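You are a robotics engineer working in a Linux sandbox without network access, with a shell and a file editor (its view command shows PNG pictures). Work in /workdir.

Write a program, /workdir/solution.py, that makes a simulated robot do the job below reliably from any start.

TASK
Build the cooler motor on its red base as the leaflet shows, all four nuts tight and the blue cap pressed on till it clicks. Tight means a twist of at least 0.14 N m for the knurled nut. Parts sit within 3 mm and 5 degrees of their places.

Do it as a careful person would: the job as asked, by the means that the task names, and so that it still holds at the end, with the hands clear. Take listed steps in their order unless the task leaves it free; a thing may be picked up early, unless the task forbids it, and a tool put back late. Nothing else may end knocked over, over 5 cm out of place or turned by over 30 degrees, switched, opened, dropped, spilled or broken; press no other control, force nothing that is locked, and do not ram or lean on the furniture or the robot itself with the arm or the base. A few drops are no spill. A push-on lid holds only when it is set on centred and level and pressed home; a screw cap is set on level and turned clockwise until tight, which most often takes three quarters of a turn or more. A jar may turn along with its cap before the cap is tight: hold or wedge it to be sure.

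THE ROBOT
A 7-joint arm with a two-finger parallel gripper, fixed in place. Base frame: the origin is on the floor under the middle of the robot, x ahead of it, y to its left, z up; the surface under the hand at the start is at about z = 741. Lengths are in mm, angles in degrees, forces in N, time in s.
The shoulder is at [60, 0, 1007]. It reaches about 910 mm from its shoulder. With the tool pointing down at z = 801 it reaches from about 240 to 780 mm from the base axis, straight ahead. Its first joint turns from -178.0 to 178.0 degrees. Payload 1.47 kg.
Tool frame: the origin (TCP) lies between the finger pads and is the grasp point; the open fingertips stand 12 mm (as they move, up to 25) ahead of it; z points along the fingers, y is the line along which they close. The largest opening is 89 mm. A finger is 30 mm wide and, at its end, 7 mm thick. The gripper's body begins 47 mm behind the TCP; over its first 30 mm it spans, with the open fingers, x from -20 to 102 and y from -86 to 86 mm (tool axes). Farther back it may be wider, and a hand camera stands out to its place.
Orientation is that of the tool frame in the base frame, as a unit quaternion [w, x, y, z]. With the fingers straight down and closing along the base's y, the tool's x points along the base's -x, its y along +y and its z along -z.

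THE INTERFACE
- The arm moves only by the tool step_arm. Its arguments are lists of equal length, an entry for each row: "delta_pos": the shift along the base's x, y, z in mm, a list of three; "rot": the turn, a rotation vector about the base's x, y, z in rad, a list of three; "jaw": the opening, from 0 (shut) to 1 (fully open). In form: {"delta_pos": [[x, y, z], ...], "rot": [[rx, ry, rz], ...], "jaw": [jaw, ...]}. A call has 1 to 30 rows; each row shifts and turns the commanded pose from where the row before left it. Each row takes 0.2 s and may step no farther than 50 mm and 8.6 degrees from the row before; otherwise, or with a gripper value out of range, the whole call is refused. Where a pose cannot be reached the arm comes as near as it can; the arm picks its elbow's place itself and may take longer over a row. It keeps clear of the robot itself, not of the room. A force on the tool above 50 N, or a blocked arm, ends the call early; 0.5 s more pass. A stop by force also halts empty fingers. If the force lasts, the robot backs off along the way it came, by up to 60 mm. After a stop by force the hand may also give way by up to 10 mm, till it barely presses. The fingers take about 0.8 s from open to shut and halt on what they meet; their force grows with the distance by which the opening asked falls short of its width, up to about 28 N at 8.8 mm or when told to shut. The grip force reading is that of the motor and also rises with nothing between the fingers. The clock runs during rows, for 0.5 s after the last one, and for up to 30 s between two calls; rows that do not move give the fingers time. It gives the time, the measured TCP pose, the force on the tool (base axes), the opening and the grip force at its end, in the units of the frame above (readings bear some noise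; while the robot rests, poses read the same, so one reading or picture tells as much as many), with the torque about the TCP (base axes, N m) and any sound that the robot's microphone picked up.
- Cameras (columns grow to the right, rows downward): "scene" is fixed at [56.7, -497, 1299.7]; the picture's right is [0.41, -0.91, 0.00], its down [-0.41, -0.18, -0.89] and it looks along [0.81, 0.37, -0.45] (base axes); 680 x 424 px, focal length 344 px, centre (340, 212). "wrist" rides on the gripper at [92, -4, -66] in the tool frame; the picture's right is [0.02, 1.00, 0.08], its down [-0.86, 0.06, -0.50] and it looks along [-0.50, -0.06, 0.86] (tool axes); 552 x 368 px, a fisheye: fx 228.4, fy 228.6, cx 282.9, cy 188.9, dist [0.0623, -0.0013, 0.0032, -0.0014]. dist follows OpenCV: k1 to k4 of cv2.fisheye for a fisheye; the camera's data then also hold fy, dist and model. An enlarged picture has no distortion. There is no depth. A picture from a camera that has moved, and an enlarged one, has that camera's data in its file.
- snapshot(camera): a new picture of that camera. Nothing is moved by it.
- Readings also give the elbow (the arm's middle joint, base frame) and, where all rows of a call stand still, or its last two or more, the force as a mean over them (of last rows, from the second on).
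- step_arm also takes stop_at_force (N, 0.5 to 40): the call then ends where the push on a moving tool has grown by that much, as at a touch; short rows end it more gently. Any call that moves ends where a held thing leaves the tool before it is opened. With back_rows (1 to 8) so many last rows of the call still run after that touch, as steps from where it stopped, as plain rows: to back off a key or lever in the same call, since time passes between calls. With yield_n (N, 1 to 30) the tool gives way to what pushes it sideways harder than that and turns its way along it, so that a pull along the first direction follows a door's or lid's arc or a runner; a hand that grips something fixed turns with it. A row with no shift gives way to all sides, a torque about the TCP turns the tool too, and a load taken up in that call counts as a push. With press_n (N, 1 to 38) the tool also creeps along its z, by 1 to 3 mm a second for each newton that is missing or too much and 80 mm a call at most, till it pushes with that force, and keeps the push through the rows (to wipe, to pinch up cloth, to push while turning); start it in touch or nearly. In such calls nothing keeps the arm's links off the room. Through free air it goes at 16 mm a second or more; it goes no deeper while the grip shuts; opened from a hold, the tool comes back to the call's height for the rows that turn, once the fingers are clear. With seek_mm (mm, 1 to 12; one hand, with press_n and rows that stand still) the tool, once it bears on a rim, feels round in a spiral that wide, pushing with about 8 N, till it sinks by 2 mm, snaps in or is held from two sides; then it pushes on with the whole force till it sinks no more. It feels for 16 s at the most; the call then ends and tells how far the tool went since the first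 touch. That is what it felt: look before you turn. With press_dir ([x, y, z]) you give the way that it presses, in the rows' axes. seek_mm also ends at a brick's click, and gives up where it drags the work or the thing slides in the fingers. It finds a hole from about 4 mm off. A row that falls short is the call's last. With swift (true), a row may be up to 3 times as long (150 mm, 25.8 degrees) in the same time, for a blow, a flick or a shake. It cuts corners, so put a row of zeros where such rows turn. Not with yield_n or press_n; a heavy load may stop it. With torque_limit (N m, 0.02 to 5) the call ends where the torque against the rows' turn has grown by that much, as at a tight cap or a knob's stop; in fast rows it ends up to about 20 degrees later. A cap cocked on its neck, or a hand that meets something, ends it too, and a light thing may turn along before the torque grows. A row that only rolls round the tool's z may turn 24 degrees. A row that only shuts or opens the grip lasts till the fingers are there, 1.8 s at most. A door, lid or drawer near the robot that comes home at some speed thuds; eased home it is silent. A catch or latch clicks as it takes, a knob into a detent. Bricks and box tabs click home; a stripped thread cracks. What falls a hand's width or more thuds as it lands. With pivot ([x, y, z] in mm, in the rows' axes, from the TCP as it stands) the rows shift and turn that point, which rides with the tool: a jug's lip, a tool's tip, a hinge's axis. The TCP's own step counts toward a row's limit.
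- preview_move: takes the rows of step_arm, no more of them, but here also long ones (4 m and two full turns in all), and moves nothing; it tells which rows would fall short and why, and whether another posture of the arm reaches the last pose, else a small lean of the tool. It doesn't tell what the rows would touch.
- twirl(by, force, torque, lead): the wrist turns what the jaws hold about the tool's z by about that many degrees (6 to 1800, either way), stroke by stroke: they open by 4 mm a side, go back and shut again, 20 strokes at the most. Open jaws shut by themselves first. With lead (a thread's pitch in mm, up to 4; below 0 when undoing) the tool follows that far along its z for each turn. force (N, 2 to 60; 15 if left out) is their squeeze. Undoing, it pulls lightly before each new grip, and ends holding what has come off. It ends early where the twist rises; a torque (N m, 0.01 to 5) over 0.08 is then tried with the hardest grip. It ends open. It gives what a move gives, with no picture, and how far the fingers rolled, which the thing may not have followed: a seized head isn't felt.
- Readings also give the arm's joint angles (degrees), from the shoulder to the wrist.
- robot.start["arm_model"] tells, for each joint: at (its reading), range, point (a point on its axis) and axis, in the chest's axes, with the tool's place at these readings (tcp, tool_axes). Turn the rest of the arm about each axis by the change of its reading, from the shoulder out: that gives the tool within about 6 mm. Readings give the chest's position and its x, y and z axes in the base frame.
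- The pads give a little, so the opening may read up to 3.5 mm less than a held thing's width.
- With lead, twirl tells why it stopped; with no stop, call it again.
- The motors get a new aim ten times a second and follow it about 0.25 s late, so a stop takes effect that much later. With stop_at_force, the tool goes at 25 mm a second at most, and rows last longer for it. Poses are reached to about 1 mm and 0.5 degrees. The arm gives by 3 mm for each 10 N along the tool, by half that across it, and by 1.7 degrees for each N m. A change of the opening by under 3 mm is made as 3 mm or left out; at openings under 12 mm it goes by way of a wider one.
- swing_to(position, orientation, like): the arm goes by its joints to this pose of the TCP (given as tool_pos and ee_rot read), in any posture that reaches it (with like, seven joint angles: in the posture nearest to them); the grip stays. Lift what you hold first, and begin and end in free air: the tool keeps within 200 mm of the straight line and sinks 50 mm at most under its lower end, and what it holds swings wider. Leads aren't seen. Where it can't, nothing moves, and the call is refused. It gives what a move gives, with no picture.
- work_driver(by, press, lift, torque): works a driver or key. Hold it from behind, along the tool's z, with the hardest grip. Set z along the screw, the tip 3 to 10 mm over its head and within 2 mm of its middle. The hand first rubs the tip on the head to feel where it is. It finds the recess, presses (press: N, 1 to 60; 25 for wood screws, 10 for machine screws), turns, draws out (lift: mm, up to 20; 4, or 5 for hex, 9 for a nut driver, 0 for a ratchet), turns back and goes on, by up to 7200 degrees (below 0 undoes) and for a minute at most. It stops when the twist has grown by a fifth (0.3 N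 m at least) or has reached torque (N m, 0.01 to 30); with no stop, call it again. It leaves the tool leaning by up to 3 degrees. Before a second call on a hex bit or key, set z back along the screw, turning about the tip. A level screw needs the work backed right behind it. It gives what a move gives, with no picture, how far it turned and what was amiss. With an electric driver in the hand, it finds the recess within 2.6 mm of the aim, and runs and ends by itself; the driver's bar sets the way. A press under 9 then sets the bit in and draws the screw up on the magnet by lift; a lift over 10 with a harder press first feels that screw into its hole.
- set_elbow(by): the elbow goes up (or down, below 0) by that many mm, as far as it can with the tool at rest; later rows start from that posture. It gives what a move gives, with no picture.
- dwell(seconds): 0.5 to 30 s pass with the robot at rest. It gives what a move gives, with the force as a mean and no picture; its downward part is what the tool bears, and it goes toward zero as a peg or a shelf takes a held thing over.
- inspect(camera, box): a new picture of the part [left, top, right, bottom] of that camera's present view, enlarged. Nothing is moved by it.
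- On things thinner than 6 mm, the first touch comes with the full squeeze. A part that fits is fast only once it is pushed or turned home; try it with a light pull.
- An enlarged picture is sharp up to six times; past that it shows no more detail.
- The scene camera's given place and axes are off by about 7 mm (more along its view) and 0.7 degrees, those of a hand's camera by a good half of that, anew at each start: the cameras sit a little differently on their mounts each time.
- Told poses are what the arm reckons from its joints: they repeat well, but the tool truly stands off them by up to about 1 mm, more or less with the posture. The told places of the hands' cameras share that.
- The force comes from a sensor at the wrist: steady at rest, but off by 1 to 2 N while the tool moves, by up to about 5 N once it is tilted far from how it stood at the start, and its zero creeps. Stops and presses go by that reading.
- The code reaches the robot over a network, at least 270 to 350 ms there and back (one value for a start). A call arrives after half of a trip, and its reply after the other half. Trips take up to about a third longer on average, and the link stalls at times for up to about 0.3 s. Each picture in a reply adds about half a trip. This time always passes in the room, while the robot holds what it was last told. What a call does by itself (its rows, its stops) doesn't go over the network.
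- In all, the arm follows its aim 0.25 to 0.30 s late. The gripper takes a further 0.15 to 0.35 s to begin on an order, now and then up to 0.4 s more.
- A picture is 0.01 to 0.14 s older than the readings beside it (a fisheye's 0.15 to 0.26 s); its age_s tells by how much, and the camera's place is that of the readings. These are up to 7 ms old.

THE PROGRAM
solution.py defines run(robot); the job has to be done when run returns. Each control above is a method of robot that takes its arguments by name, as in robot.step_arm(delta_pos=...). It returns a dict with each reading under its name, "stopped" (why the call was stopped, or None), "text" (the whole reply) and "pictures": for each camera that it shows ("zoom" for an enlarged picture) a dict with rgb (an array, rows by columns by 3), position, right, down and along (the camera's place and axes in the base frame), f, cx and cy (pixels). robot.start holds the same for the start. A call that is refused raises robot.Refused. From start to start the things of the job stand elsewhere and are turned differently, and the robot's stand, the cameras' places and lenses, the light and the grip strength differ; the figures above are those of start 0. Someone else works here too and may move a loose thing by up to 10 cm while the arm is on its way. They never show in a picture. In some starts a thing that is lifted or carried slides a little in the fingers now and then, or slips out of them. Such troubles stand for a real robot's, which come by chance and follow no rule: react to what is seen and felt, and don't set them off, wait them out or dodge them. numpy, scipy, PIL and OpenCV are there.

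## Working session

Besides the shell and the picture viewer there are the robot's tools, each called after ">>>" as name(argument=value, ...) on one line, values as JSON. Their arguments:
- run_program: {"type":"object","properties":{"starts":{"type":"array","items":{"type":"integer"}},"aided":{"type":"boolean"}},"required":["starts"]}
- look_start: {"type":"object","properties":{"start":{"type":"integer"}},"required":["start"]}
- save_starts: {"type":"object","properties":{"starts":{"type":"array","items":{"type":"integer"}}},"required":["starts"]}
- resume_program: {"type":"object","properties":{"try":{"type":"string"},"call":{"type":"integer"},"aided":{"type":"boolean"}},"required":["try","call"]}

Start 0 reads:
time: 0.0
tool_pos: [391.4, 19.4, 1057.4]
ee_rot: [0.0, 0.001, 1.0, 0.001]
wrist_force: [0.0, 0.0, 0.0]
torque: [0.0, 0.0, 0.0]
grip_width: 88.7
grasp_force: 0.0
joint angles: [72.2, -49.1, -45.4, 126.6, -32.6, 92.0, -142.7]
elbow: [35.0, -198.9, 1226.9]
chest position: [0.1, 0.1, 1007.1]
chest axes: [[1.0, -0.0003, 0.0], [0.0003, 1.0, 0.0], [0.0, 0.0, 1.0]]
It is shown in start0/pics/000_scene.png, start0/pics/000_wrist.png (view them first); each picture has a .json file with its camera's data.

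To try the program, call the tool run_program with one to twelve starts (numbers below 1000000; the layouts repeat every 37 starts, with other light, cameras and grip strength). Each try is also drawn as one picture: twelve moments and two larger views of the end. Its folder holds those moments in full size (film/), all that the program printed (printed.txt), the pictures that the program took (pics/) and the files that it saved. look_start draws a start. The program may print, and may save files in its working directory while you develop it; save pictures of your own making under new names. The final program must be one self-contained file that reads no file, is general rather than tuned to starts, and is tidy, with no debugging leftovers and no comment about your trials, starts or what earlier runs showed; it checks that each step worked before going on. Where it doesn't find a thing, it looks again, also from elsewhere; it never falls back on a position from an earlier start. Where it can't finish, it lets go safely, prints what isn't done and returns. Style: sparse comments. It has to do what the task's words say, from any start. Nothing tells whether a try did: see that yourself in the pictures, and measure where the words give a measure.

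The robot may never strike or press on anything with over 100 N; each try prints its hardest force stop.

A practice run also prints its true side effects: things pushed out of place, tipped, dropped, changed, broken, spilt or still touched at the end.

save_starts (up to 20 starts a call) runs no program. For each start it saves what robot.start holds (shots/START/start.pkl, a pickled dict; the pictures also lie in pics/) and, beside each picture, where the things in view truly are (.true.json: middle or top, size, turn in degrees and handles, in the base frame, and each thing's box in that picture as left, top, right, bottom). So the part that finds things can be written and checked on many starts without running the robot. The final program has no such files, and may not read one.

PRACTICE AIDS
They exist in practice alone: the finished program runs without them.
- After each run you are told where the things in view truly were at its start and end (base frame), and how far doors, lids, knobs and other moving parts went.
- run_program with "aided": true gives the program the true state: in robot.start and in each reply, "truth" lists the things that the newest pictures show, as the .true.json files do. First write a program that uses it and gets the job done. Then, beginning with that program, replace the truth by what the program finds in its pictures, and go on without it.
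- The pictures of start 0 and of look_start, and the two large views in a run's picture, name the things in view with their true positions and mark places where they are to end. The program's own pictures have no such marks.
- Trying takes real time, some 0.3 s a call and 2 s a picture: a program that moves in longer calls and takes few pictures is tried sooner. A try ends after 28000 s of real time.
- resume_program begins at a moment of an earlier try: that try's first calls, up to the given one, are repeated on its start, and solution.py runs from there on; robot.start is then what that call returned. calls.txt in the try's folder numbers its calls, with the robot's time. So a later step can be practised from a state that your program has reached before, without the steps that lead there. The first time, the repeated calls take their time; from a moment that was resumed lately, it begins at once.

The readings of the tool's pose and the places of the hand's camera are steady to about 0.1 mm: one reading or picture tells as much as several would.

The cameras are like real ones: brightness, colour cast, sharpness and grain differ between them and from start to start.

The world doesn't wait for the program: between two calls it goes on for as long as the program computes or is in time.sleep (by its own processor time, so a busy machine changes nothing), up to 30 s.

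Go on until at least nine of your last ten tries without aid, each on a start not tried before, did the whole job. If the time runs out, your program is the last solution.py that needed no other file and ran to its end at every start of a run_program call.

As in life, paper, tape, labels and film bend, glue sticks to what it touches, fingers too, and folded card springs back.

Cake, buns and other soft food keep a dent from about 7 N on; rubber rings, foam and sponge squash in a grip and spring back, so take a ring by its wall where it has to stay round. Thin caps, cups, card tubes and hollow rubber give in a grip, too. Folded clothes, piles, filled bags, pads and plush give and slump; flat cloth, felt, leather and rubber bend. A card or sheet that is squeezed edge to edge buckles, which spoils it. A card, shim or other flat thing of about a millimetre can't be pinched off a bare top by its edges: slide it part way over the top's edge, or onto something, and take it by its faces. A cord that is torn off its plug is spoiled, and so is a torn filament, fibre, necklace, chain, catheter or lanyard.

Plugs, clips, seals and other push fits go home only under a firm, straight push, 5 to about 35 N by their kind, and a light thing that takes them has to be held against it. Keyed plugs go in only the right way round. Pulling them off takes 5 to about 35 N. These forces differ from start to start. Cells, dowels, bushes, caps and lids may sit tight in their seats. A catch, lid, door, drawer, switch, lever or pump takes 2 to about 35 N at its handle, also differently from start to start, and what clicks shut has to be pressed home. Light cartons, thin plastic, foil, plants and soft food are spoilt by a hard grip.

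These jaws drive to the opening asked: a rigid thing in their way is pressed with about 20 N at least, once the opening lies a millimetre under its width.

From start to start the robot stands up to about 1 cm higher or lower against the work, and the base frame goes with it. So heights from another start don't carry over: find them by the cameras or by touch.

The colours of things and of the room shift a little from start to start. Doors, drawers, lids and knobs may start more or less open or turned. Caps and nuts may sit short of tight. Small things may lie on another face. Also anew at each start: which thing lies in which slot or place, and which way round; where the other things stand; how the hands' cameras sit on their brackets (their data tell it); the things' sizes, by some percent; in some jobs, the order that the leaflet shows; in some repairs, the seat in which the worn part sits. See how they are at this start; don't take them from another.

```bash
cd /workdir && ls -laR . | head -50 && cat start0/pics/*.json; nproc; free -g; python3 -c "import cv2,scipy,numpy;print(cv2.__version__,scipy.__version__,numpy.__version__)"; python3 --version
```

```text
.:
total 16
drwxr-xr-x  4 agent agent 4096 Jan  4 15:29 .
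drwxr-xr-x 22 root  root  4096 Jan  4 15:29 ..
drwxr-xr-x  2 agent agent 4096 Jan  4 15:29 pics
drwxr-xr-x  3 agent agent 4096 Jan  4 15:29 start0

./pics:
total 8
drwxr-xr-x 2 agent agent 4096 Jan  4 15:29 .
drwxr-xr-x 4 agent agent 4096 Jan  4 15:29 ..

./start0:
total 12
drwxr-xr-x 3 agent agent 4096 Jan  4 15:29 .
drwxr-xr-x 4 agent agent 4096 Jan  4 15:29 ..
drwxr-xr-x 2 agent agent 4096 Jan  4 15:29 pics

./start0/pics:
total 756
drwxr-xr-x 2 agent agent   4096 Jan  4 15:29 .
drwxr-xr-x 3 agent agent   4096 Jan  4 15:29 ..
-rw-r--r-- 1 agent agent    194 Jan  1  1970 000_scene.json
-rw-r--r-- 1 agent agent 423080 Jan  1  1970 000_scene.png
-rw-r--r-- 1 agent agent    273 Jan  1  1970 000_wrist.json
-rw-r--r-- 1 agent agent 331489 Jan  1  1970 000_wrist.png
{"position": [56.7, -497.0, 1299.7], "right": [0.412, -0.9112, 0.0], "down": [-0.4075, -0.1842, -0.8944], "along": [0.815, 0.3685, -0.4472], "f": 344.0, "cx": 340.0, "cy": 212.0, "age_s": 0.103}{"position": [300.0, 14.7, 1123.3], "right": [-0.018, 0.9965, -0.0817], "down": [0.8642, 0.0565, 0.4999], "along": [0.5028, -0.0616, -0.8622], "f": 228.4, "cx": 282.9, "cy": 188.9, "fy": 228.6, "dist": [0.0623, -0.0013, 0.0032, -0.0014], "model": "fisheye", "age_s": 0.162}2
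               total        used        free      shared  buff/cache   available
Mem:               3           0           3           0           0           3
Swap:              0           0           0
4.12.0 1.16.1 2.3.5
Python 3.13.15
```

View /workdir/start0/pics/000_scene.png

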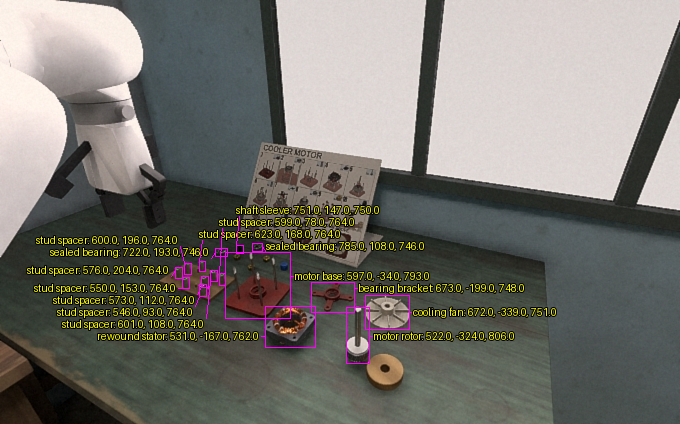

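View /workdir/start0/pics/000_wrist.png

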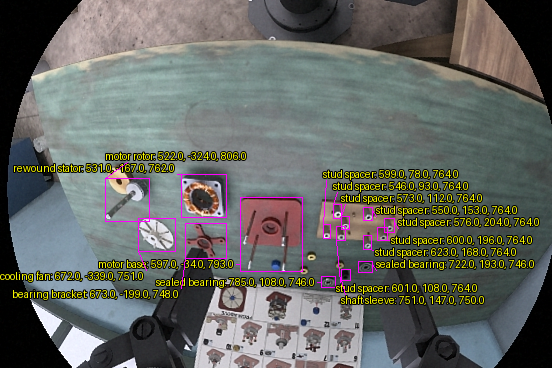

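>>> save_starts(starts=[0,1,2,3,4,5,6,7,8,9,10,11,12,13,14,15,16,17,18,19])

```text
shots/0: start.pkl, pics/000_scene.true.json, pics/000_wrist.true.json
shots/1: start.pkl, pics/000_scene.true.json, pics/000_wrist.true.json
shots/2: start.pkl, pics/000_scene.true.json, pics/000_wrist.true.json
shots/3: start.pkl, pics/000_scene.true.json, pics/000_wrist.true.json
shots/4: start.pkl, pics/000_scene.true.json, pics/000_wrist.true.json
shots/5: start.pkl, pics/000_scene.true.json, pics/000_wrist.true.json
shots/6: start.pkl, pics/000_scene.true.json, pics/000_wrist.true.json
shots/7: start.pkl, pics/000_scene.true.json, pics/000_wrist.true.json
shots/8: start.pkl, pics/000_scene.true.json, pics/000_wrist.true.json
shots/9: start.pkl, pics/000_scene.true.json, pics/000_wrist.true.json
shots/10: start.pkl, pics/000_scene.true.json, pics/000_wrist.true.json
shots/11: start.pkl, pics/000_scene.true.json, pics/000_wrist.true.json
shots/12: start.pkl, pics/000_scene.true.json, pics/000_wrist.true.json
shots/13: start.pkl, pics/000_scene.true.json, pics/000_wrist.true.json
shots/14: start.pkl, pics/000_scene.true.json, pics/000_wrist.true.json
shots/15: start.pkl, pics/000_scene.true.json, pics/000_wrist.true.json
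shots/16: start.pkl, pics/000_scene.true.json, pics/000_wrist.true.json
shots/17: start.pkl, pics/000_scene.true.json, pics/000_wrist.true.json
shots/18: start.pkl, pics/000_scene.true.json, pics/000_wrist.true.json
shots/19: start.pkl, pics/000_scene.true.json, pics/000_wrist.true.json
```

```bash
cd /workdir && ls -R shots/0 && cat shots/0/pics/000_scene.true.json; echo; cat shots/0/pics/000_wrist.true.json; echo; python3 -c "
import pickle
d=pickle.load(open('shots/0/start.pkl','rb'))
for k,v in d.items():
    if k=='pictures':
        for c,p in v.items(): print(c,{a:(b if a!='rgb' else b.shape) for a,b in p.items()})
    else: print(k,v)
"
```

```text
shots/0:
pics
start.pkl

shots/0/pics:
000_scene.json
000_scene.png
000_scene.true.json
000_wrist.json
000_wrist.png
000_wrist.true.json
{"time_s": 0.0, "things": [{"name": "motor base", "centre": [597.0, -34.0, 793.0], "size": [122.0, 122.0, 105.0], "yaw": -88.0, "tilt": 0, "foot_top_z": [741.0, 846.0], "box": [225, 252, 290, 318]}, {"name": "sealed bearing", "centre": [785.0, 108.0, 746.0], "size": [31.0, 31.0, 10.0], "yaw": -67.0, "tilt": 0, "foot_top_z": [741.0, 751.0], "box": [252, 243, 262, 251]}, {"name": "sealed bearing", "centre": [722.0, 193.0, 746.0], "size": [31.0, 31.0, 10.0], "yaw": -78.0, "tilt": 0, "foot_top_z": [741.0, 751.0], "box": [215, 248, 227, 256]}, {"name": "stud spacer", "centre": [576.0, 204.0, 764.0], "size": [13.0, 13.0, 27.0], "yaw": -118.0, "tilt": 0, "foot_top_z": [751.0, 778.0], "box": [175, 267, 182, 278]}, {"name": "stud spacer", "centre": [550.0, 153.0, 764.0], "size": [13.0, 13.0, 27.0], "yaw": 134.0, "tilt": 0, "foot_top_z": [751.0, 778.0], "box": [182, 277, 189, 288]}, {"name": "stud spacer", "centre": [573.0, 112.0, 764.0], "size": [13.0, 13.0, 27.0], "yaw": -122.0, "tilt": 0,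 "foot_top_z": [751.0, 778.0], "box": [201, 276, 208, 287]}, {"name": "stud spacer", "centre": [546.0, 93.0, 764.0], "size": [13.0, 13.0, 27.0], "yaw": 80.0, "tilt": 0, "foot_top_z": [751.0, 778.0], "box": [199, 284, 206, 296]}, {"name": "stud spacer", "centre": [600.0, 196.0, 764.0], "size": [13.0, 13.0, 27.0], "yaw": 86.0, "tilt": 0, "foot_top_z": [751.0, 778.0], "box": [184, 263, 191, 274]}, {"name": "stud spacer", "centre": [623.0, 168.0, 764.0], "size": [13.0, 13.0, 27.0], "yaw": 132.0, "tilt": 0, "foot_top_z": [751.0, 778.0], "box": [199, 261, 205, 271]}, {"name": "stud spacer", "centre": [601.0, 108.0, 764.0], "size": [13.0, 13.0, 27.0], "yaw": 9.0, "tilt": 0, "foot_top_z": [751.0, 778.0], "box": [210, 270, 217, 281]}, {"name": "stud spacer", "centre": [599.0, 78.0, 764.0], "size": [13.0, 13.0, 27.0], "yaw": 132.0, "tilt": 0, "foot_top_z": [751.0, 778.0], "box": [219, 273, 225, 285]}, {"name": "rewound stator", "centre": [531.0, -167.0, 762.0], "size": [82.0, 82.0, 42.0], "yaw": -93.0, "tilt": 0, "foot_top_z": [741.0, 783.0], "box": [265, 306, 315, 347]}, {"name": "motor rotor", "centre": [522.0, -324.0, 806.0], "size": [45.0, 45.0, 130.0], "yaw": -114.0, "tilt": 0, "foot_top_z": [741.0, 870.0], "box": [346, 307, 369, 363]}, {"name": "bearing bracket", "centre": [673.0, -199.0, 748.0], "size": [82.0, 82.0, 14.0], "yaw": -123.0, "tilt": 0, "foot_top_z": [741.0, 754.0], "box": [311, 282, 354, 312]}, {"name": "shaft sleeve", "centre": [751.0, 147.0, 750.0], "size": [19.0, 18.0, 18.0], "yaw": -81.0, "tilt": 0, "foot_top_z": [741.0, 758.0], "box": [236, 245, 243, 253]}, {"name": "cooling fan", "centre": [672.0, -339.0, 751.0], "size": [101.0, 101.0, 21.0], "yaw": -68.0, "tilt": 0, "foot_top_z": [741.0, 762.0], "box": [365, 295, 409, 329]}]}
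{"time_s": 0.0, "things": [{"name": "motor base", "centre": [597.0, -34.0, 793.0], "size": [122.0, 122.0, 105.0], "yaw": -88.0, "tilt": 0, "foot_top_z": [741.0, 846.0], "box": [240, 197, 302, 271]}, {"name": "sealed bearing", "centre": [785.0, 108.0, 746.0], "size": [31.0, 31.0, 10.0], "yaw": -67.0, "tilt": 0, "foot_top_z": [741.0, 751.0], "box": [321, 276, 335, 287]}, {"name": "sealed bearing", "centre": [722.0, 193.0, 746.0], "size": [31.0, 31.0, 10.0], "yaw": -78.0, "tilt": 0, "foot_top_z": [741.0, 751.0], "box": [358, 261, 372, 272]}, {"name": "stud spacer", "centre": [576.0, 204.0, 764.0], "size": [13.0, 13.0, 27.0], "yaw": -118.0, "tilt": 0, "foot_top_z": [751.0, 778.0], "box": [384, 218, 394, 232]}, {"name": "stud spacer", "centre": [550.0, 153.0, 764.0], "size": [13.0, 13.0, 27.0], "yaw": 134.0, "tilt": 0, "foot_top_z": [751.0, 778.0], "box": [363, 207, 372, 220]}, {"name": "stud spacer", "centre": [573.0, 112.0, 764.0], "size": [13.0, 13.0, 27.0], "yaw": -122.0, "tilt": 0, "foot_top_z": [751.0, 778.0], "box": [341, 216, 349, 229]}, {"name": "stud spacer", "centre": [546.0, 93.0, 764.0], "size": [13.0, 13.0, 27.0], "yaw": 80.0, "tilt": 0, "foot_top_z": [751.0, 778.0], "box": [333, 204, 341, 218]}, {"name": "stud spacer", "centre": [600.0, 196.0, 764.0], "size": [13.0, 13.0, 27.0], "yaw": 86.0, "tilt": 0, "foot_top_z": [751.0, 778.0], "box": [377, 227, 387, 240]}, {"name": "stud spacer", "centre": [623.0, 168.0, 764.0], "size": [13.0, 13.0, 27.0], "yaw": 132.0, "tilt": 0, "foot_top_z": [751.0, 778.0], "box": [363, 235, 371, 249]}, {"name": "stud spacer", "centre": [601.0, 108.0, 764.0], "size": [13.0, 13.0, 27.0], "yaw": 9.0, "tilt": 0, "foot_top_z": [751.0, 778.0], "box": [336, 226, 345, 240]}, {"name": "stud spacer", "centre": [599.0, 78.0, 764.0], "size": [13.0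, 13.0, 27.0], "yaw": 132.0, "tilt": 0, "foot_top_z": [751.0, 778.0], "box": [323, 224, 330, 238]}, {"name": "rewound stator", "centre": [531.0, -167.0, 762.0], "size": [82.0, 82.0, 42.0], "yaw": -93.0, "tilt": 0, "foot_top_z": [741.0, 783.0], "box": [181, 174, 226, 217]}, {"name": "motor rotor", "centre": [522.0, -324.0, 806.0], "size": [45.0, 45.0, 130.0], "yaw": -114.0, "tilt": 0, "foot_top_z": [741.0, 870.0], "box": [105, 178, 149, 221]}, {"name": "bearing bracket", "centre": [673.0, -199.0, 748.0], "size": [82.0, 82.0, 14.0], "yaw": -123.0, "tilt": 0, "foot_top_z": [741.0, 754.0], "box": [185, 223, 226, 258]}, {"name": "shaft sleeve", "centre": [751.0, 147.0, 750.0], "size": [19.0, 18.0, 18.0], "yaw": -81.0, "tilt": 0, "foot_top_z": [741.0, 758.0], "box": [341, 269, 350, 280]}, {"name": "cooling fan", "centre": [672.0, -339.0, 751.0], "size": [101.0, 101.0, 21.0], "yaw": -68.0, "tilt": 0, "foot_top_z": [741.0, 762.0], "box": [138, 218, 175, 251]}]}
stopped None
text time: 0.0
tool_pos: [391.4, 19.4, 1057.4]
ee_rot: [0.0, 0.001, 1.0, 0.001]
wrist_force: [0.0, 0.0, 0.0]
torque: [0.0, 0.0, 0.0]
grip_width: 88.7
grasp_force: 0.0
joint angles: [72.2, -49.1, -45.4, 126.6, -32.6, 92.0, -142.7]
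elbow: [35.0, -198.9, 1226.9]
chest position: [0.1, 0.1, 1007.1]
chest axes: [[1.0, -0.0003, 0.0], [0.0003, 1.0, 0.0], [0.0, 0.0, 1.0]]
time 0.0
tool_pos [391.4, 19.4, 1057.4]
ee_rot [0.0, 0.001, 1.0, 0.001]
wrist_force [0.0, 0.0, 0.0]
torque [0.0, 0.0, 0.0]
grip_width 88.7
grasp_force 0.0
joint angles [72.2, -49.1, -45.4, 126.6, -32.6, 92.0, -142.7]
elbow [35.0, -198.9, 1226.9]
chest position [0.1, 0.1, 1007.1]
chest axes [[1.0, -0.0003, 0.0], [0.0003, 1.0, 0.0], [0.0, 0.0, 1.0]]
scene {'position': array([  56.7, -497. , 1299.7]), 'right': array([ 0.412 , -0.9112,  0.    ]), 'down': array([-0.4075, -0.1842, -0.8944]), 'along': array([ 0.815 ,  0.3685, -0.4472]), 'f': 344.0, 'cx': 340.0, 'cy': 212.0, 'age_s': 0.103, 'rgb': (424, 680, 3)}
wrist {'position': array([ 300. ,   14.7, 1123.3]), 'right': array([-0.018 ,  0.9965, -0.0817]), 'down': array([0.8642, 0.0565, 0.4999]), 'along': array([ 0.5028, -0.0616, -0.8622]), 'f': 228.4, 'cx': 282.9, 'cy': 188.9, 'fy': 228.6, 'dist': array([ 0.0623, -0.0013,  0.0032, -0.0014]), 'model': 'fisheye', 'age_s': 0.162, 'rgb': (368, 552, 3)}
arm_model {'at': [72.15, -49.15, -45.41, 126.64, -32.57, 91.99, -142.66], 'range': [[-175.0, 175.0], [-116.0, 118.0], [-175.0, 175.0], [-3.0, 181.0], [-175.0, 175.0], [-95.0, 178.0], [-175.0, 175.0]], 'point': [[60.0, 0.0, 0.0], [60.0, 0.0, 0.0], [-7.9, -211.0, 191.7], [35.1, -199.5, 219.5], [330.8, -26.8, 297.0], [330.8, -26.8, 297.0], [391.4, 19.4, 200.1]], 'axis': [[0.0, 0.0, 1.0], [-0.9519, 0.3065, 0.0], [-0.2318, -0.72, 0.6541], [-0.5255, 0.6586, 0.5386], [0.7952, 0.6053, 0.0358], [-0.6057, 0.7957, 0.0008], [0.0004, 0.0013, -1.0]], 'slides': [False, False, False, False, False, False, False], 'tcp': [391.4, 19.5, 50.3], 'tool_axes': [[-1.0, 0.001, -0.0004], [0.001, 1.0, 0.0013], [0.0004, 0.0013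, -1.0]]}
```

>>> save_starts(starts=[20,21,22,23,24,25,26])

```text
shots/20: start.pkl, pics/000_scene.true.json, pics/000_wrist.true.json
shots/21: start.pkl, pics/000_scene.true.json, pics/000_wrist.true.json
shots/22: start.pkl, pics/000_scene.true.json, pics/000_wrist.true.json
shots/23: start.pkl, pics/000_scene.true.json, pics/000_wrist.true.json
shots/24: start.pkl, pics/000_scene.true.json, pics/000_wrist.true.json
shots/25: start.pkl, pics/000_scene.true.json, pics/000_wrist.true.json
shots/26: start.pkl, pics/000_scene.true.json, pics/000_wrist.true.json
```

```bash
cd /workdir && cat > solution.py <<'EOF'
import numpy as np
from PIL import Image
def run(robot):
    print(robot.start.get('truth'))
    print([m for m in dir(robot) if not m.startswith('_')])
    for i,(c,b) in enumerate([('scene',[240,135,390,265]),('scene',[150,230,300,330]),('scene',[255,270,415,400]),('wrist',[190,280,375,368]),('wrist',[230,190,400,300]),('wrist',[95,160,240,270])]):
        r=robot.inspect(camera=c,box=b)
        print(r['text'])
        p=r['pictures']['zoom']
        print({k:(v if k!='rgb' else v.shape) for k,v in p.items()})
        print(r.get('truth'))
EOF
```

```text
(no output)
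```

>>> run_program(starts=[0], aided=true)

```text
start 0: the program ran to its end; ended at 3 s after 6 calls; force stops 0; side effects: none; picture: runs/003_start0/film.png
truly, at the start (base frame, mm): motor base middle [597.0, -34.0, 793.0], turned -88.0 degrees; sealed bearing middle [785.0, 108.0, 746.0], turned -67.0 degrees; sealed bearing middle [722.0, 193.0, 746.0], turned -78.0 degrees; stud spacer middle [576.0, 204.0, 764.0], turned -118.0 degrees; stud spacer middle [550.0, 153.0, 764.0], turned 134.0 degrees; stud spacer middle [573.0, 112.0, 764.0], turned -122.0 degrees; stud spacer middle [546.0, 93.0, 764.0], turned 80.0 degrees; stud spacer middle [600.0, 196.0, 764.0], turned 86.0 degrees; stud spacer middle [623.0, 168.0, 764.0], turned 132.0 degrees; stud spacer middle [601.0, 108.0, 764.0], turned 9.0 degrees; stud spacer middle [599.0, 78.0, 764.0], turned 132.0 degrees; rewound stator middle [531.0, -167.0, 762.0], turned -93.0 degrees; motor rotor middle [522.0, -324.0, 806.0], turned -114.0 degrees; bearing bracket middle [673.0, -199.0, 748.0], turned -123.0 degrees; shaft sleeve middle [751.0, 147.0, 750.0], turned -81.0 degrees; cooling fan middle [672.0, -339.0, 751.0], turned -68.0 degrees
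truly, at the end (base frame, mm): motor base middle [597.0, -34.0, 793.0], turned -88.0 degrees; sealed bearing middle [785.0, 108.0, 746.0], turned -67.0 degrees; sealed bearing middle [722.0, 193.0, 746.0], turned -78.0 degrees; stud spacer middle [576.0, 204.0, 764.0], turned -118.0 degrees; stud spacer middle [550.0, 153.0, 764.0], turned 134.0 degrees; stud spacer middle [573.0, 112.0, 764.0], turned -122.0 degrees; stud spacer middle [546.0, 93.0, 764.0], turned 80.0 degrees; stud spacer middle [600.0, 196.0, 764.0], turned 86.0 degrees; stud spacer middle [623.0, 168.0, 764.0], turned 132.0 degrees; stud spacer middle [601.0, 108.0, 764.0], turned 9.0 degrees; stud spacer middle [599.0, 78.0, 764.0], turned 132.0 degrees; rewound stator middle [531.0, -167.0, 762.0], turned -93.0 degrees; motor rotor middle [522.0, -324.0, 806.0], turned -114.0 degrees; bearing bracket middle [673.0, -199.0, 748.0], turned -123.0 degrees; shaft sleeve middle [751.0, 147.0, 750.0], turned -81.0 degrees; cooling fan middle [672.0, -339.0, 751.0], turned -68.0 degrees
4.8, 1123.3]), 'right': array([-0.0183,  0.9965, -0.0818]), 'down': array([0.8641, 0.0568, 0.4999]), 'along': array([ 0.5028, -0.0615, -0.8622]), 'f': 635.6, 'cx': 672.9, 'cy': 180.4, 'age_s': 0.152, 'rgb': (552, 552, 3)}
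[{'name': 'motor base', 'centre': [597.0, -34.0, 793.0], 'size': [122.0, 122.0, 105.0], 'yaw': -88.0, 'tilt': 0, 'foot_top_z': [741.0, 846.0]}, {'name': 'sealed bearing', 'centre': [785.0, 108.0, 746.0], 'size': [31.0, 31.0, 10.0], 'yaw': -67.0, 'tilt': 0, 'foot_top_z': [741.0, 751.0]}, {'name': 'sealed bearing', 'centre': [722.0, 193.0, 746.0], 'size': [31.0, 31.0, 10.0], 'yaw': -78.0, 'tilt': 0, 'foot_top_z': [741.0, 751.0]}, {'name': 'stud spacer', 'centre': [576.0, 204.0, 764.0], 'size': [13.0, 13.0, 27.0], 'yaw': -118.0, 'tilt': 0, 'foot_top_z': [751.0, 778.0]}, {'name': 'stud spacer', 'centre': [550.0, 153.0, 764.0], 'size': [13.0, 13.0, 27.0], 'yaw': 134.0, 'tilt': 0, 'foot_top_z': [751.0, 778.0]}, {'name': 'stud spacer', 'centre': [573.0, 112.0, 764.0], 'size': [13.0, 13.0, 27.0], 'yaw': -122.0, 'tilt': 0, 'foot_top_z': [751.0, 778.0]}, {'name': 'stud spacer', 'centre': [546.0, 93.0, 764.0], 'size': [13.0, 13.0, 27.0], 'yaw': 80.0, 'tilt': 0, 'foot_top_z': [751.0, 778.0]}, {'name': 'stud spacer', 'centre': [600.0, 196.0, 764.0], 'size': [13.0, 13.0, 27.0], 'yaw': 86.0, 'tilt': 0, 'foot_top_z': [751.0, 778.0]}, {'name': 'stud spacer', 'centre': [623.0, 168.0, 764.0], 'size': [13.0, 13.0, 27.0], 'yaw': 132.0, 'tilt': 0, 'foot_top_z': [751.0, 778.0]}, {'name': 'stud spacer', 'centre': [601.0, 108.0, 764.0], 'size': [13.0, 13.0, 27.0], 'yaw': 9.0, 'tilt': 0, 'foot_top_z': [751.0, 778.0]}, {'name': 'stud spacer', 'centre': [599.0, 78.0, 764.0], 'size': [13.0, 13.0, 27.0], 'yaw': 132.0, 'tilt': 0, 'foot_top_z': [751.0, 778.0]}, {'name': 'rewound stator', 'centre': [531.0, -167.0, 762.0], 'size': [82.0, 82.0, 42.0], 'yaw': -93.0, 'tilt': 0, 'foot_top_z': [741.0, 783.0]}, {'name': 'motor rotor', 'centre': [522.0, -324.0, 806.0], 'size': [45.0, 45.0, 130.0], 'yaw': -114.0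, 'tilt': 0, 'foot_top_z': [741.0, 870.0]}, {'name': 'bearing bracket', 'centre': [673.0, -199.0, 748.0], 'size': [82.0, 82.0, 14.0], 'yaw': -123.0, 'tilt': 0, 'foot_top_z': [741.0, 754.0]}, {'name': 'shaft sleeve', 'centre': [751.0, 147.0, 750.0], 'size': [19.0, 18.0, 18.0], 'yaw': -81.0, 'tilt': 0, 'foot_top_z': [741.0, 758.0]}, {'name': 'cooling fan', 'centre': [672.0, -339.0, 751.0], 'size': [101.0, 101.0, 21.0], 'yaw': -68.0, 'tilt': 0, 'foot_top_z': [741.0, 762.0]}]
```

```bash
cd /workdir && ls -R runs/003_start0; grep -v "motor base" runs/003_start0/printed.txt | head -60; cat runs/003_start0/calls.txt
```

```text
runs/003_start0:
calls.txt
film
film.png
pics
printed.txt
solution.py

runs/003_start0/film:
00_0s.png
01_0s.png
02_0s.png
03_0s.png
04_0s.png
05_0s.png
06_3s.png
07_3s.png
08_3s.png
09_3s.png
10_3s.png
11_3s.png

runs/003_start0/pics:
000_scene.json
000_scene.png
000_wrist.json
000_wrist.png
001_zoom.json
001_zoom.png
002_zoom.json
002_zoom.png
003_zoom.json
003_zoom.png
004_zoom.json
004_zoom.png
005_zoom.json
005_zoom.png
006_zoom.json
006_zoom.png
['Refused', 'start']
3.26 times; it has an f, cx and cy of its own
{'position': array([  56.7, -497. , 1299.7]), 'right': array([ 0.412 , -0.9112,  0.    ]), 'down': array([-0.4075, -0.1842, -0.8944]), 'along': array([ 0.815 ,  0.3685, -0.4472]), 'f': 1122.0, 'cx': 421.5, 'cy': 251.1, 'age_s': 0.092, 'rgb': (424, 680, 3)}
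4.24 times; it has an f, cx and cy of its own
{'position': array([  56.7, -497. , 1299.7]), 'right': array([ 0.412 , -0.9112,  0.    ]), 'down': array([-0.4075, -0.1842, -0.8944]), 'along': array([ 0.815 ,  0.3685, -0.4472]), 'f': 1458.5, 'cx': 827.6, 'cy': -76.3, 'age_s': 0.103, 'rgb': (424, 680, 3)}
3.26 times; it has an f, cx and cy of its own
{'position': array([  56.7, -497. , 1299.7]), 'right': array([ 0.412 , -0.9112,  0.    ]), 'down': array([-0.4075, -0.1842, -0.8944]), 'along': array([ 0.815 ,  0.3685, -0.4472]), 'f': 1122.0, 'cx': 356.3, 'cy': -189.2, 'age_s': 0.094, 'rgb': (424, 680, 3)}
2.34 times; it has an f, cx and cy of its own
{'position': array([ 300. ,   14.8, 1123.3]), 'right': array([-0.0183,  0.9965, -0.0817]), 'down': array([0.8641, 0.0568, 0.4999]), 'along': array([ 0.5028, -0.0615, -0.8622]), 'f': 534.1, 'cx': 277.2, 'cy': -102.4, 'age_s': 0.174, 'rgb': (552, 552, 3)}
2.86 times; it has an f, cx and cy of its own
{'position': array([ 300. ,   14.8, 1123.3]), 'right': array([-0.0183,  0.9965, -0.0817]), 'down': array([0.8641, 0.0568, 0.4999]), 'along': array([ 0.5028, -0.0615, -0.8622]), 'f': 652.4, 'cx': 164.0, 'cy': 90.6, 'age_s': 0.161, 'rgb': (552, 552, 3)}
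2.78 times; it has an f, cx and cy of its own
{'position': array([ 300. ,   14.8, 1123.3]), 'right': array([-0.0183,  0.9965, -0.0818]), 'down': array([0.8641, 0.0568, 0.4999]), 'along': array([ 0.5028, -0.0615, -0.8622]), 'f': 635.6, 'cx': 672.9, 'cy': 180.4, 'age_s': 0.152, 'rgb': (552, 552, 3)}
1 0.2 s inspect
2 0.7 s inspect
3 1.1 s inspect
4 1.6 s inspect
5 2.1 s inspect
6 2.6 s inspect
```

View /workdir/runs/003_start0/pics/001_zoom.png

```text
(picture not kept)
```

View /workdir/runs/003_start0/pics/002_zoom.png

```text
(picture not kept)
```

View /workdir/runs/003_start0/pics/003_zoom.png

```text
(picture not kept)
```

View /workdir/runs/003_start0/pics/005_zoom.png

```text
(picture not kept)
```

View /workdir/runs/003_start0/film.png

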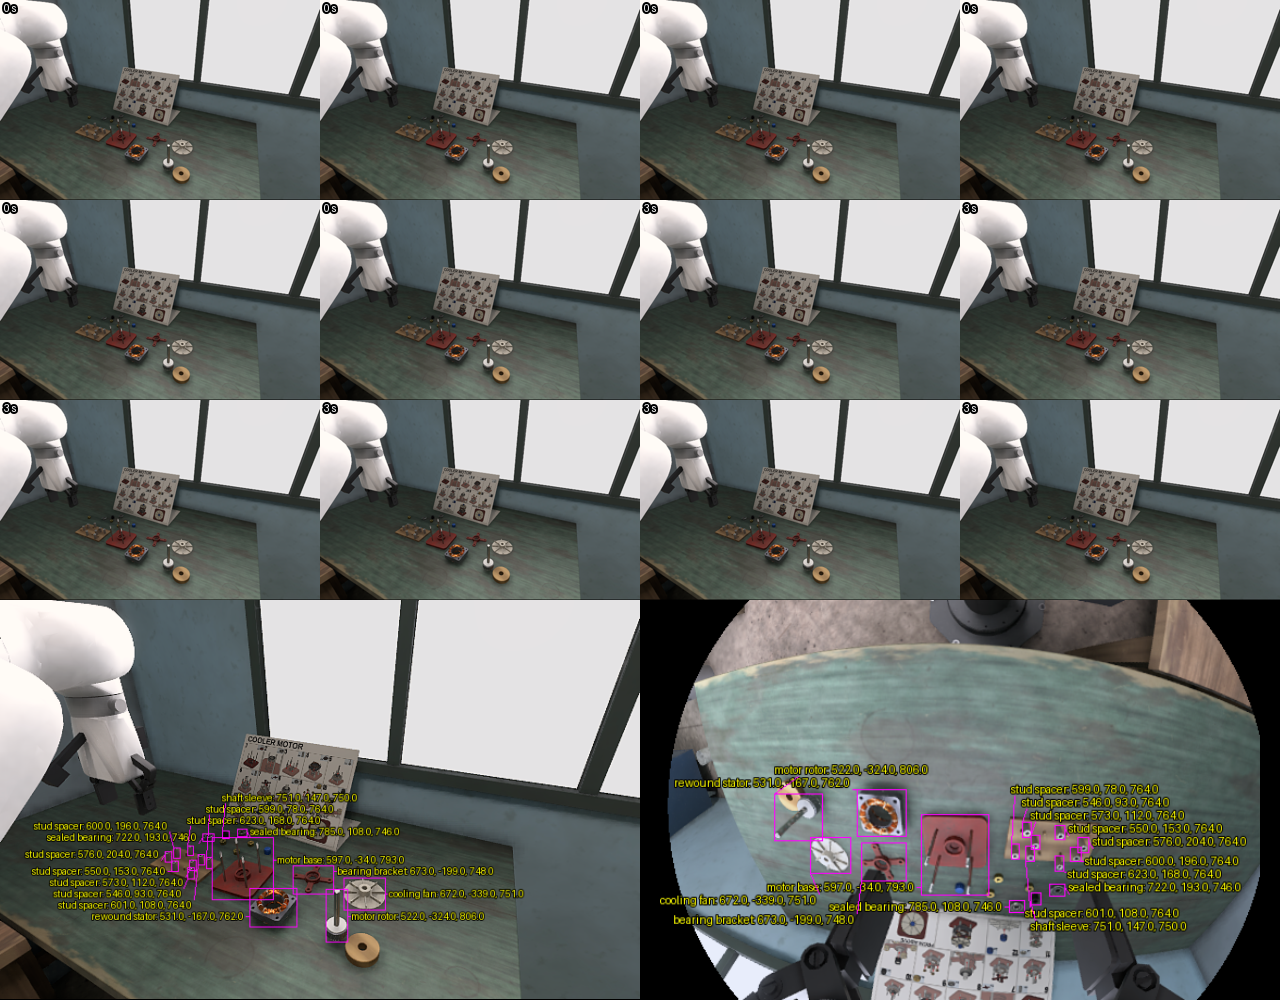

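```bash
cd /workdir && cat > solution.py <<'EOF'
import numpy as np
def run(robot):
    for b in [[250,140,315,190],[300,150,385,205],[245,180,315,225],[295,190,375,235],[240,205,310,250],[300,215,370,268]]:
        r=robot.inspect(camera='scene',box=b)
    r=robot.step_arm(delta_pos=[[40,0,0]]*4,rot=[[0,0,0]]*4,jaw=[1]*4)
    print(r['text']); print(r.keys(), r['pictures'].keys())
    r=robot.snapshot(camera='wrist')
    print(r['text'])
    r=robot.preview_move(delta_pos=[[250,0,-300]],rot=[[0,0,0]],jaw=[1])
    print(r)
EOF
python3 - <<'EOF'
from PIL import Image
import numpy as np
ims=[Image.open(f'/workdir/shots/{i}/pics/000_scene.png').crop((90,100,530,424)) for i in range(12)]
W=Image.new('RGB',(440*4,324*3))
for i,im in enumerate(ims): W.paste(im,(440*(i%4),324*(i//4)))
W.save('/workdir/pics/m_scene.png')
ims=[Image.open(f'/workdir/shots/{i}/pics/000_wrist.png') for i in range(12)]
W=Image.new('RGB',(552*3,368*4))
for i,im in enumerate(ims): W.paste(im,(552*(i%3),368*(i//3)))
W.save('/workdir/pics/m_wrist.png')
import json,pickle
for i in range(27):
    t={}
    for c in ['scene','wrist']:
        for x in json.load(open(f'/workdir/shots/{i}/pics/000_{c}.true.json'))['things']:
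            t[(x['name'],tuple(x['centre']))]=x
    d=pickle.load(open(f'/workdir/shots/{i}/start.pkl','rb'))
    print(i,d['tool_pos'],len(t),' | '.join(f"{x['name'].split()[-1]} {[int(v) for v in x['centre']]} {[int(v) for v in x['size']][1:]} {int(x['yaw'])}"+(' T%d'%x['tilt'] if x['tilt'] else '') for x in t.values() if 'spacer' not in x['name'] and 'sealed' not in x['name']))
EOF
```

```text
0 [391.4, 19.4, 1057.4] 16 base [597, -34, 793] [122, 105] -88 | stator [531, -167, 762] [82, 42] -93 | rotor [522, -324, 806] [45, 130] -114 | bracket [673, -199, 748] [82, 14] -123 | sleeve [751, 147, 750] [18, 18] -81 | fan [672, -339, 751] [101, 21] -68
1 [387.2, -252.8, 1059.7] 16 base [606, -10, 795] [122, 105] -92 | stator [471, -82, 764] [82, 42] -81 | rotor [604, -361, 760] [45, 130] -121 T100 | bracket [688, -221, 750] [82, 14] -92 | sleeve [727, 121, 752] [18, 18] -78 | fan [779, -322, 754] [101, 21] -81
2 [436.2, -295.0, 1035.5] 16 base [641, -14, 791] [124, 107] -119 | stator [557, -206, 758] [84, 43] -104 | rotor [582, -355, 805] [46, 133] -83 | bracket [710, -193, 744] [84, 14] -73 | sleeve [689, 154, 746] [19, 18] -99 | fan [793, -332, 748] [103, 22] -92
3 [319.1, 310.7, 1038.8] 16 base [595, -3, 790] [117, 101] -80 | stator [485, -161, 760] [78, 40] -49 | rotor [621, -309, 804] [44, 124] 152 | bracket [714, -344, 747] [78, 13] -87 | sleeve [656, 229, 748] [17, 17] -75 | fan [754, -153, 750] [97, 21] -64
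4 [408.0, 236.1, 1056.9] 16 base [665, 37, 800] [117, 101] -92 | stator [521, -137, 769] [79, 40] -94 | rotor [505, -258, 813] [44, 125] -72 | bracket [678, -317, 756] [79, 13] -83 | sleeve [748, 248, 757] [17, 17] -109 | fan [766, -128, 759] [98, 21] -79
5 [341.6, 410.2, 1112.5] 16 base [615, -31, 793] [120, 104] -108 | stator [475, -122, 762] [81, 41] -74 | rotor [450, -268, 807] [45, 128] 57 | bracket [753, -139, 748] [81, 13] -57 | sleeve [675, 224, 750] [18, 17] -72 | fan [783, -329, 752] [100, 21] -81
6 [387.7, 52.4, 1102.2] 16 base [616, -76, 783] [119, 103] -94 | stator [510, -215, 752] [80, 41] -133 | rotor [602, -412, 748] [44, 127] -139 T100 | bracket [819, -315, 738] [80, 13] -102 | sleeve [826, 229, 740] [18, 17] -110 | fan [640, -249, 742] [99, 21] -69
7 [401.1, 350.2, 1028.3] 16 base [597, -114, 801] [119, 103] -69 | stator [638, -251, 770] [80, 41] -84 | rotor [514, -360, 814] [44, 127] 178 | bracket [743, -236, 756] [80, 13] -74 | sleeve [734, 77, 758] [18, 17] -90 | fan [625, -389, 760] [99, 21] -105
8 [386.8, -14.3, 1076.5] 16 base [655, 34, 788] [121, 105] -114 | stator [482, -56, 756] [82, 42] -105 | rotor [632, -189, 801] [45, 129] 2 | bracket [728, -109, 742] [82, 14] -94 | sleeve [711, 352, 744] [18, 17] -102 | fan [795, -237, 746] [101, 21] -78
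9 [245.2, 273.3, 1071.1] 16 base [632, 70, 792] [118, 102] -74 | stator [590, -64, 761] [79, 40] -79 | rotor [602, -223, 803] [44, 125] -84 | bracket [722, -90, 747] [79, 13] -65 | sleeve [720, 234, 749] [18, 17] -62 | fan [810, -215, 751] [98, 21] -85
10 [391.7, -10.6, 1068.5] 16 base [657, -85, 782] [116, 100] -89 | stator [597, -225, 752] [78, 40] -63 | rotor [448, -242, 795] [43, 124] 106 | bracket [737, -422, 738] [78, 13] -104 | sleeve [735, 135, 740] [17, 17] -73 | fan [749, -198, 742] [96, 20] -77
11 [459.9, 1.8, 1121.0] 16 base [630, -57, 802] [120, 104] -93 | stator [602, -194, 771] [81, 41] -88 | rotor [615, -317, 816] [45, 128] -14 | bracket [723, -248, 757] [81, 13] -83 | sleeve [769, 143, 759] [18, 17] -103 | fan [702, -374, 761] [100, 21] -107
12 [219.1, 288.1, 1014.0] 16 base [669, 57, 789] [116, 100] -56 | stator [453, -53, 759] [78, 40] -109 | rotor [512, -270, 802] [43, 124] -148 | bracket [726, -153, 746] [78, 13] -78 | sleeve [818, 240, 747] [17, 17] -80 | fan [743, -286, 749] [97, 20] -99
13 [418.7, -331.2, 1069.1] 16 base [626, -47, 799] [121, 104] -57 | stator [562, -178, 768] [81, 42] -85 | rotor [523, -323, 811] [45, 129] -91 | bracket [701, -203, 754] [81, 14] -105 | sleeve [675, 211, 756] [18, 17] -101 | fan [702, -403, 758] [100, 21] -101
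14 [391.0, -34.7, 1110.9] 16 base [652, -13, 782] [117, 101] -133 | stator [485, -142, 752] [79, 40] -98 | rotor [583, -254, 795] [44, 125] -123 | bracket [606, -144, 738] [79, 13] -95 | sleeve [880, 188, 740] [17, 17] -80 | fan [700, -299, 742] [97, 21] -78
15 [320.0, -288.3, 1078.0] 16 base [655, -28, 801] [119, 103] -77 | stator [521, -180, 770] [80, 41] -116 | rotor [593, -306, 815] [45, 127] -84 | bracket [825, -267, 756] [80, 13] -92 | sleeve [653, 327, 758] [18, 17] -139 | fan [695, -166, 760] [99, 21] -91
16 [533.8, 4.0, 1041.3] 16 base [609, 69, 786] [118, 102] -110 | stator [542, -97, 756] [80, 41] -75 | rotor [526, -227, 800] [44, 126] -82 | bracket [759, 15, 742] [79, 13] -129 | sleeve [683, 375, 744] [18, 17] -101 | fan [723, -193, 746] [98, 21] -67
17 [398.5, 355.2, 1059.7] 16 base [599, -95, 787] [120, 104] -87 | stator [457, -184, 756] [81, 41] -98 | rotor [596, -325, 801] [45, 128] -34 | bracket [654, -233, 742] [81, 13] -82 | sleeve [744, 87, 744] [18, 17] -109 | fan [726, -352, 746] [100, 21] -85
18 [289.5, 432.6, 1083.4] 16 base [607, 21, 795] [118, 102] -99 | stator [508, -125, 764] [79, 41] -110 | rotor [580, -215, 807] [44, 126] -79 | bracket [759, -203, 750] [79, 13] -61 | sleeve [645, 330, 752] [18, 17] -68 | fan [759, -46, 754] [98, 21] -77
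19 [389.1, 250.5, 1087.3] 16 base [716, -21, 793] [120, 104] -95 | stator [486, -88, 762] [81, 41] -75 | rotor [573, -215, 807] [45, 128] 82 | bracket [701, -190, 748] [81, 13] -88 | sleeve [826, 161, 750] [18, 17] -98 | fan [715, -329, 752] [100, 21] -139
20 [385.7, 297.7, 1057.4] 16 base [615, -38, 785] [123, 106] -77 | stator [745, -46, 753] [83, 42] -87 | rotor [620, -197, 799] [46, 131] -28 | bracket [728, -186, 738] [83, 14] -84 | sleeve [752, 272, 740] [18, 18] -120 | fan [689, -311, 742] [102, 22] -97
21 [414.4, -277.0, 1040.1] 16 base [673, -111, 782] [116, 100] -78 | stator [558, -253, 752] [78, 40] -75 | rotor [436, -278, 796] [43, 124] 90 | bracket [716, -226, 739] [78, 13] -86 | sleeve [715, 216, 741] [17, 17] -92 | fan [744, -402, 742] [97, 20] -101
22 [370.7, -277.0, 1089.2] 16 base [645, -58, 786] [120, 104] -99 | stator [572, -235, 754] [81, 41] -99 | rotor [608, -348, 799] [45, 128] 55 | bracket [703, -208, 740] [81, 13] -95 | sleeve [768, 228, 742] [18, 17] -78 | fan [751, -343, 744] [100, 21] -78
23 [383.5, -78.1, 1054.2] 16 base [663, 15, 786] [120, 104] -99 | stator [601, -152, 755] [81, 41] -86 | rotor [612, -309, 799] [45, 128] -84 | bracket [741, -127, 741] [81, 13] -65 | sleeve [666, 333, 743] [18, 17] -104 | fan [733, -258, 745] [100, 21] -75
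24 [337.3, 136.3, 1027.3] 16 base [680, 43, 796] [125, 108] -77 | stator [552, -89, 764] [84, 43] -70 | rotor [655, -228, 809] [47, 133] -89 | bracket [769, -141, 749] [84, 14] -104 | sleeve [813, 254, 751] [19, 18] -85 | fan [819, -276, 753] [104, 22] -92
25 [374.9, 112.9, 1099.2] 16 base [679, 48, 792] [124, 107] -87 | stator [489, -2, 760] [83, 43] -105 | rotor [514, -107, 806] [46, 132] -5 | bracket [766, -95, 745] [83, 14] -88 | sleeve [683, 310, 747] [18, 18] -119 | fan [879, -228, 749] [103, 22] -118
26 [380.1, 189.1, 1120.0] 16 base [685, -11, 795] [119, 102] -97 | stator [558, -103, 764] [80, 41] -76 | rotor [498, -220, 808] [44, 126] 32 | bracket [710, -150, 750] [80, 13] -75 | sleeve [752, 286, 752] [18, 17] -83 | fan [633, -297, 754] [99, 21] -97
```

>>> run_program(starts=[0])

```text
start 0: the program ran to its end; ended at 5 s after 9 calls; force stops 0; side effects: none; picture: runs/004_start0/film.png
truly, at the start (base frame, mm): motor base middle [597.0, -34.0, 793.0], turned -88.0 degrees; sealed bearing middle [785.0, 108.0, 746.0], turned -67.0 degrees; sealed bearing middle [722.0, 193.0, 746.0], turned -78.0 degrees; stud spacer middle [576.0, 204.0, 764.0], turned -118.0 degrees; stud spacer middle [550.0, 153.0, 764.0], turned 134.0 degrees; stud spacer middle [573.0, 112.0, 764.0], turned -122.0 degrees; stud spacer middle [546.0, 93.0, 764.0], turned 80.0 degrees; stud spacer middle [600.0, 196.0, 764.0], turned 86.0 degrees; stud spacer middle [623.0, 168.0, 764.0], turned 132.0 degrees; stud spacer middle [601.0, 108.0, 764.0], turned 9.0 degrees; stud spacer middle [599.0, 78.0, 764.0], turned 132.0 degrees; rewound stator middle [531.0, -167.0, 762.0], turned -93.0 degrees; motor rotor middle [522.0, -324.0, 806.0], turned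 -114.0 degrees; bearing bracket middle [673.0, -199.0, 748.0], turned -123.0 degrees; shaft sleeve middle [751.0, 147.0, 750.0], turned -81.0 degrees; cooling fan middle [672.0, -339.0, 751.0], turned -68.0 degrees
truly, at the end (base frame, mm): motor base middle [597.0, -34.0, 793.0], turned -88.0 degrees; sealed bearing middle [785.0, 108.0, 746.0], turned -67.0 degrees; sealed bearing middle [722.0, 193.0, 746.0], turned -78.0 degrees; stud spacer middle [576.0, 204.0, 764.0], turned -118.0 degrees; stud spacer middle [550.0, 153.0, 764.0], turned 134.0 degrees; stud spacer middle [573.0, 112.0, 764.0], turned -122.0 degrees; stud spacer middle [546.0, 93.0, 764.0], turned 80.0 degrees; stud spacer middle [600.0, 196.0, 764.0], turned 86.0 degrees; stud spacer middle [623.0, 168.0, 764.0], turned 132.0 degrees; stud spacer middle [601.0, 108.0, 764.0], turned 9.0 degrees; stud spacer middle [599.0, 78.0, 764.0], turned 132.0 degrees; rewound stator middle [531.0, -167.0, 762.0], turned -93.0 degrees; motor rotor middle [522.0, -324.0, 806.0], turned -114.0 degrees; bearing bracket middle [673.0, -199.0, 748.0], turned -123.0 degrees; shaft sleeve middle [751.0, 147.0, 750.0], turned -81.0 degrees; cooling fan middle [672.0, -339.0, 751.0], turned -68.0 degrees
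time: 4.3
tool_pos: [551.4, 19.5, 1057.5]
ee_rot: [-0.002, 0.001, 1.0, 0.001]
wrist_force: [0.4, 0.4, -0.3]
torque: [-0.05, 0.05, 0.0]
grip_width: 88.7
grasp_force: 0.1
joint angles: [107.0, -30.0, -85.5, 97.5, -29.8, 85.9, -155.4]
elbow: [151.8, -120.8, 1263.1]
joints allow a turn about the tool's z of: [350.0, -40.0]
chest position: [0.1, 0.1, 1007.1]
chest axes: [[1.0, 0.0, -0.0001], [0.0, 1.0, 0.0], [0.0001, 0.0, 1.0]]
dict_keys(['stopped', 'text', 'time', 'tool_pos', 'ee_rot', 'wrist_force', 'torque', 'grip_width', 'grasp_force', 'joint angles', 'elbow', "joints allow a turn about the tool's z of", 'chest position', 'chest axes', 'pictures']) dict_keys([])
taken
{'stopped': None, 'text': 'would fall short: row 1 (row 1: joint 1 at its end (1 is at the shoulder); short by 27.0 mm and 0.0 degrees; no clear posture reaches the last pose from here; it does with the tool turned by [21.0, -21.0, 0.0] degrees about the base axes)', 'would fall short': 'row 1 (row 1: joint 1 at its end (1 is at the shoulder); short by 27.0 mm and 0.0 degrees; no clear posture reaches the last pose from here; it does with the tool turned by [21.0, -21.0, 0.0] degrees about the base axes)', 'pictures': {}}
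```

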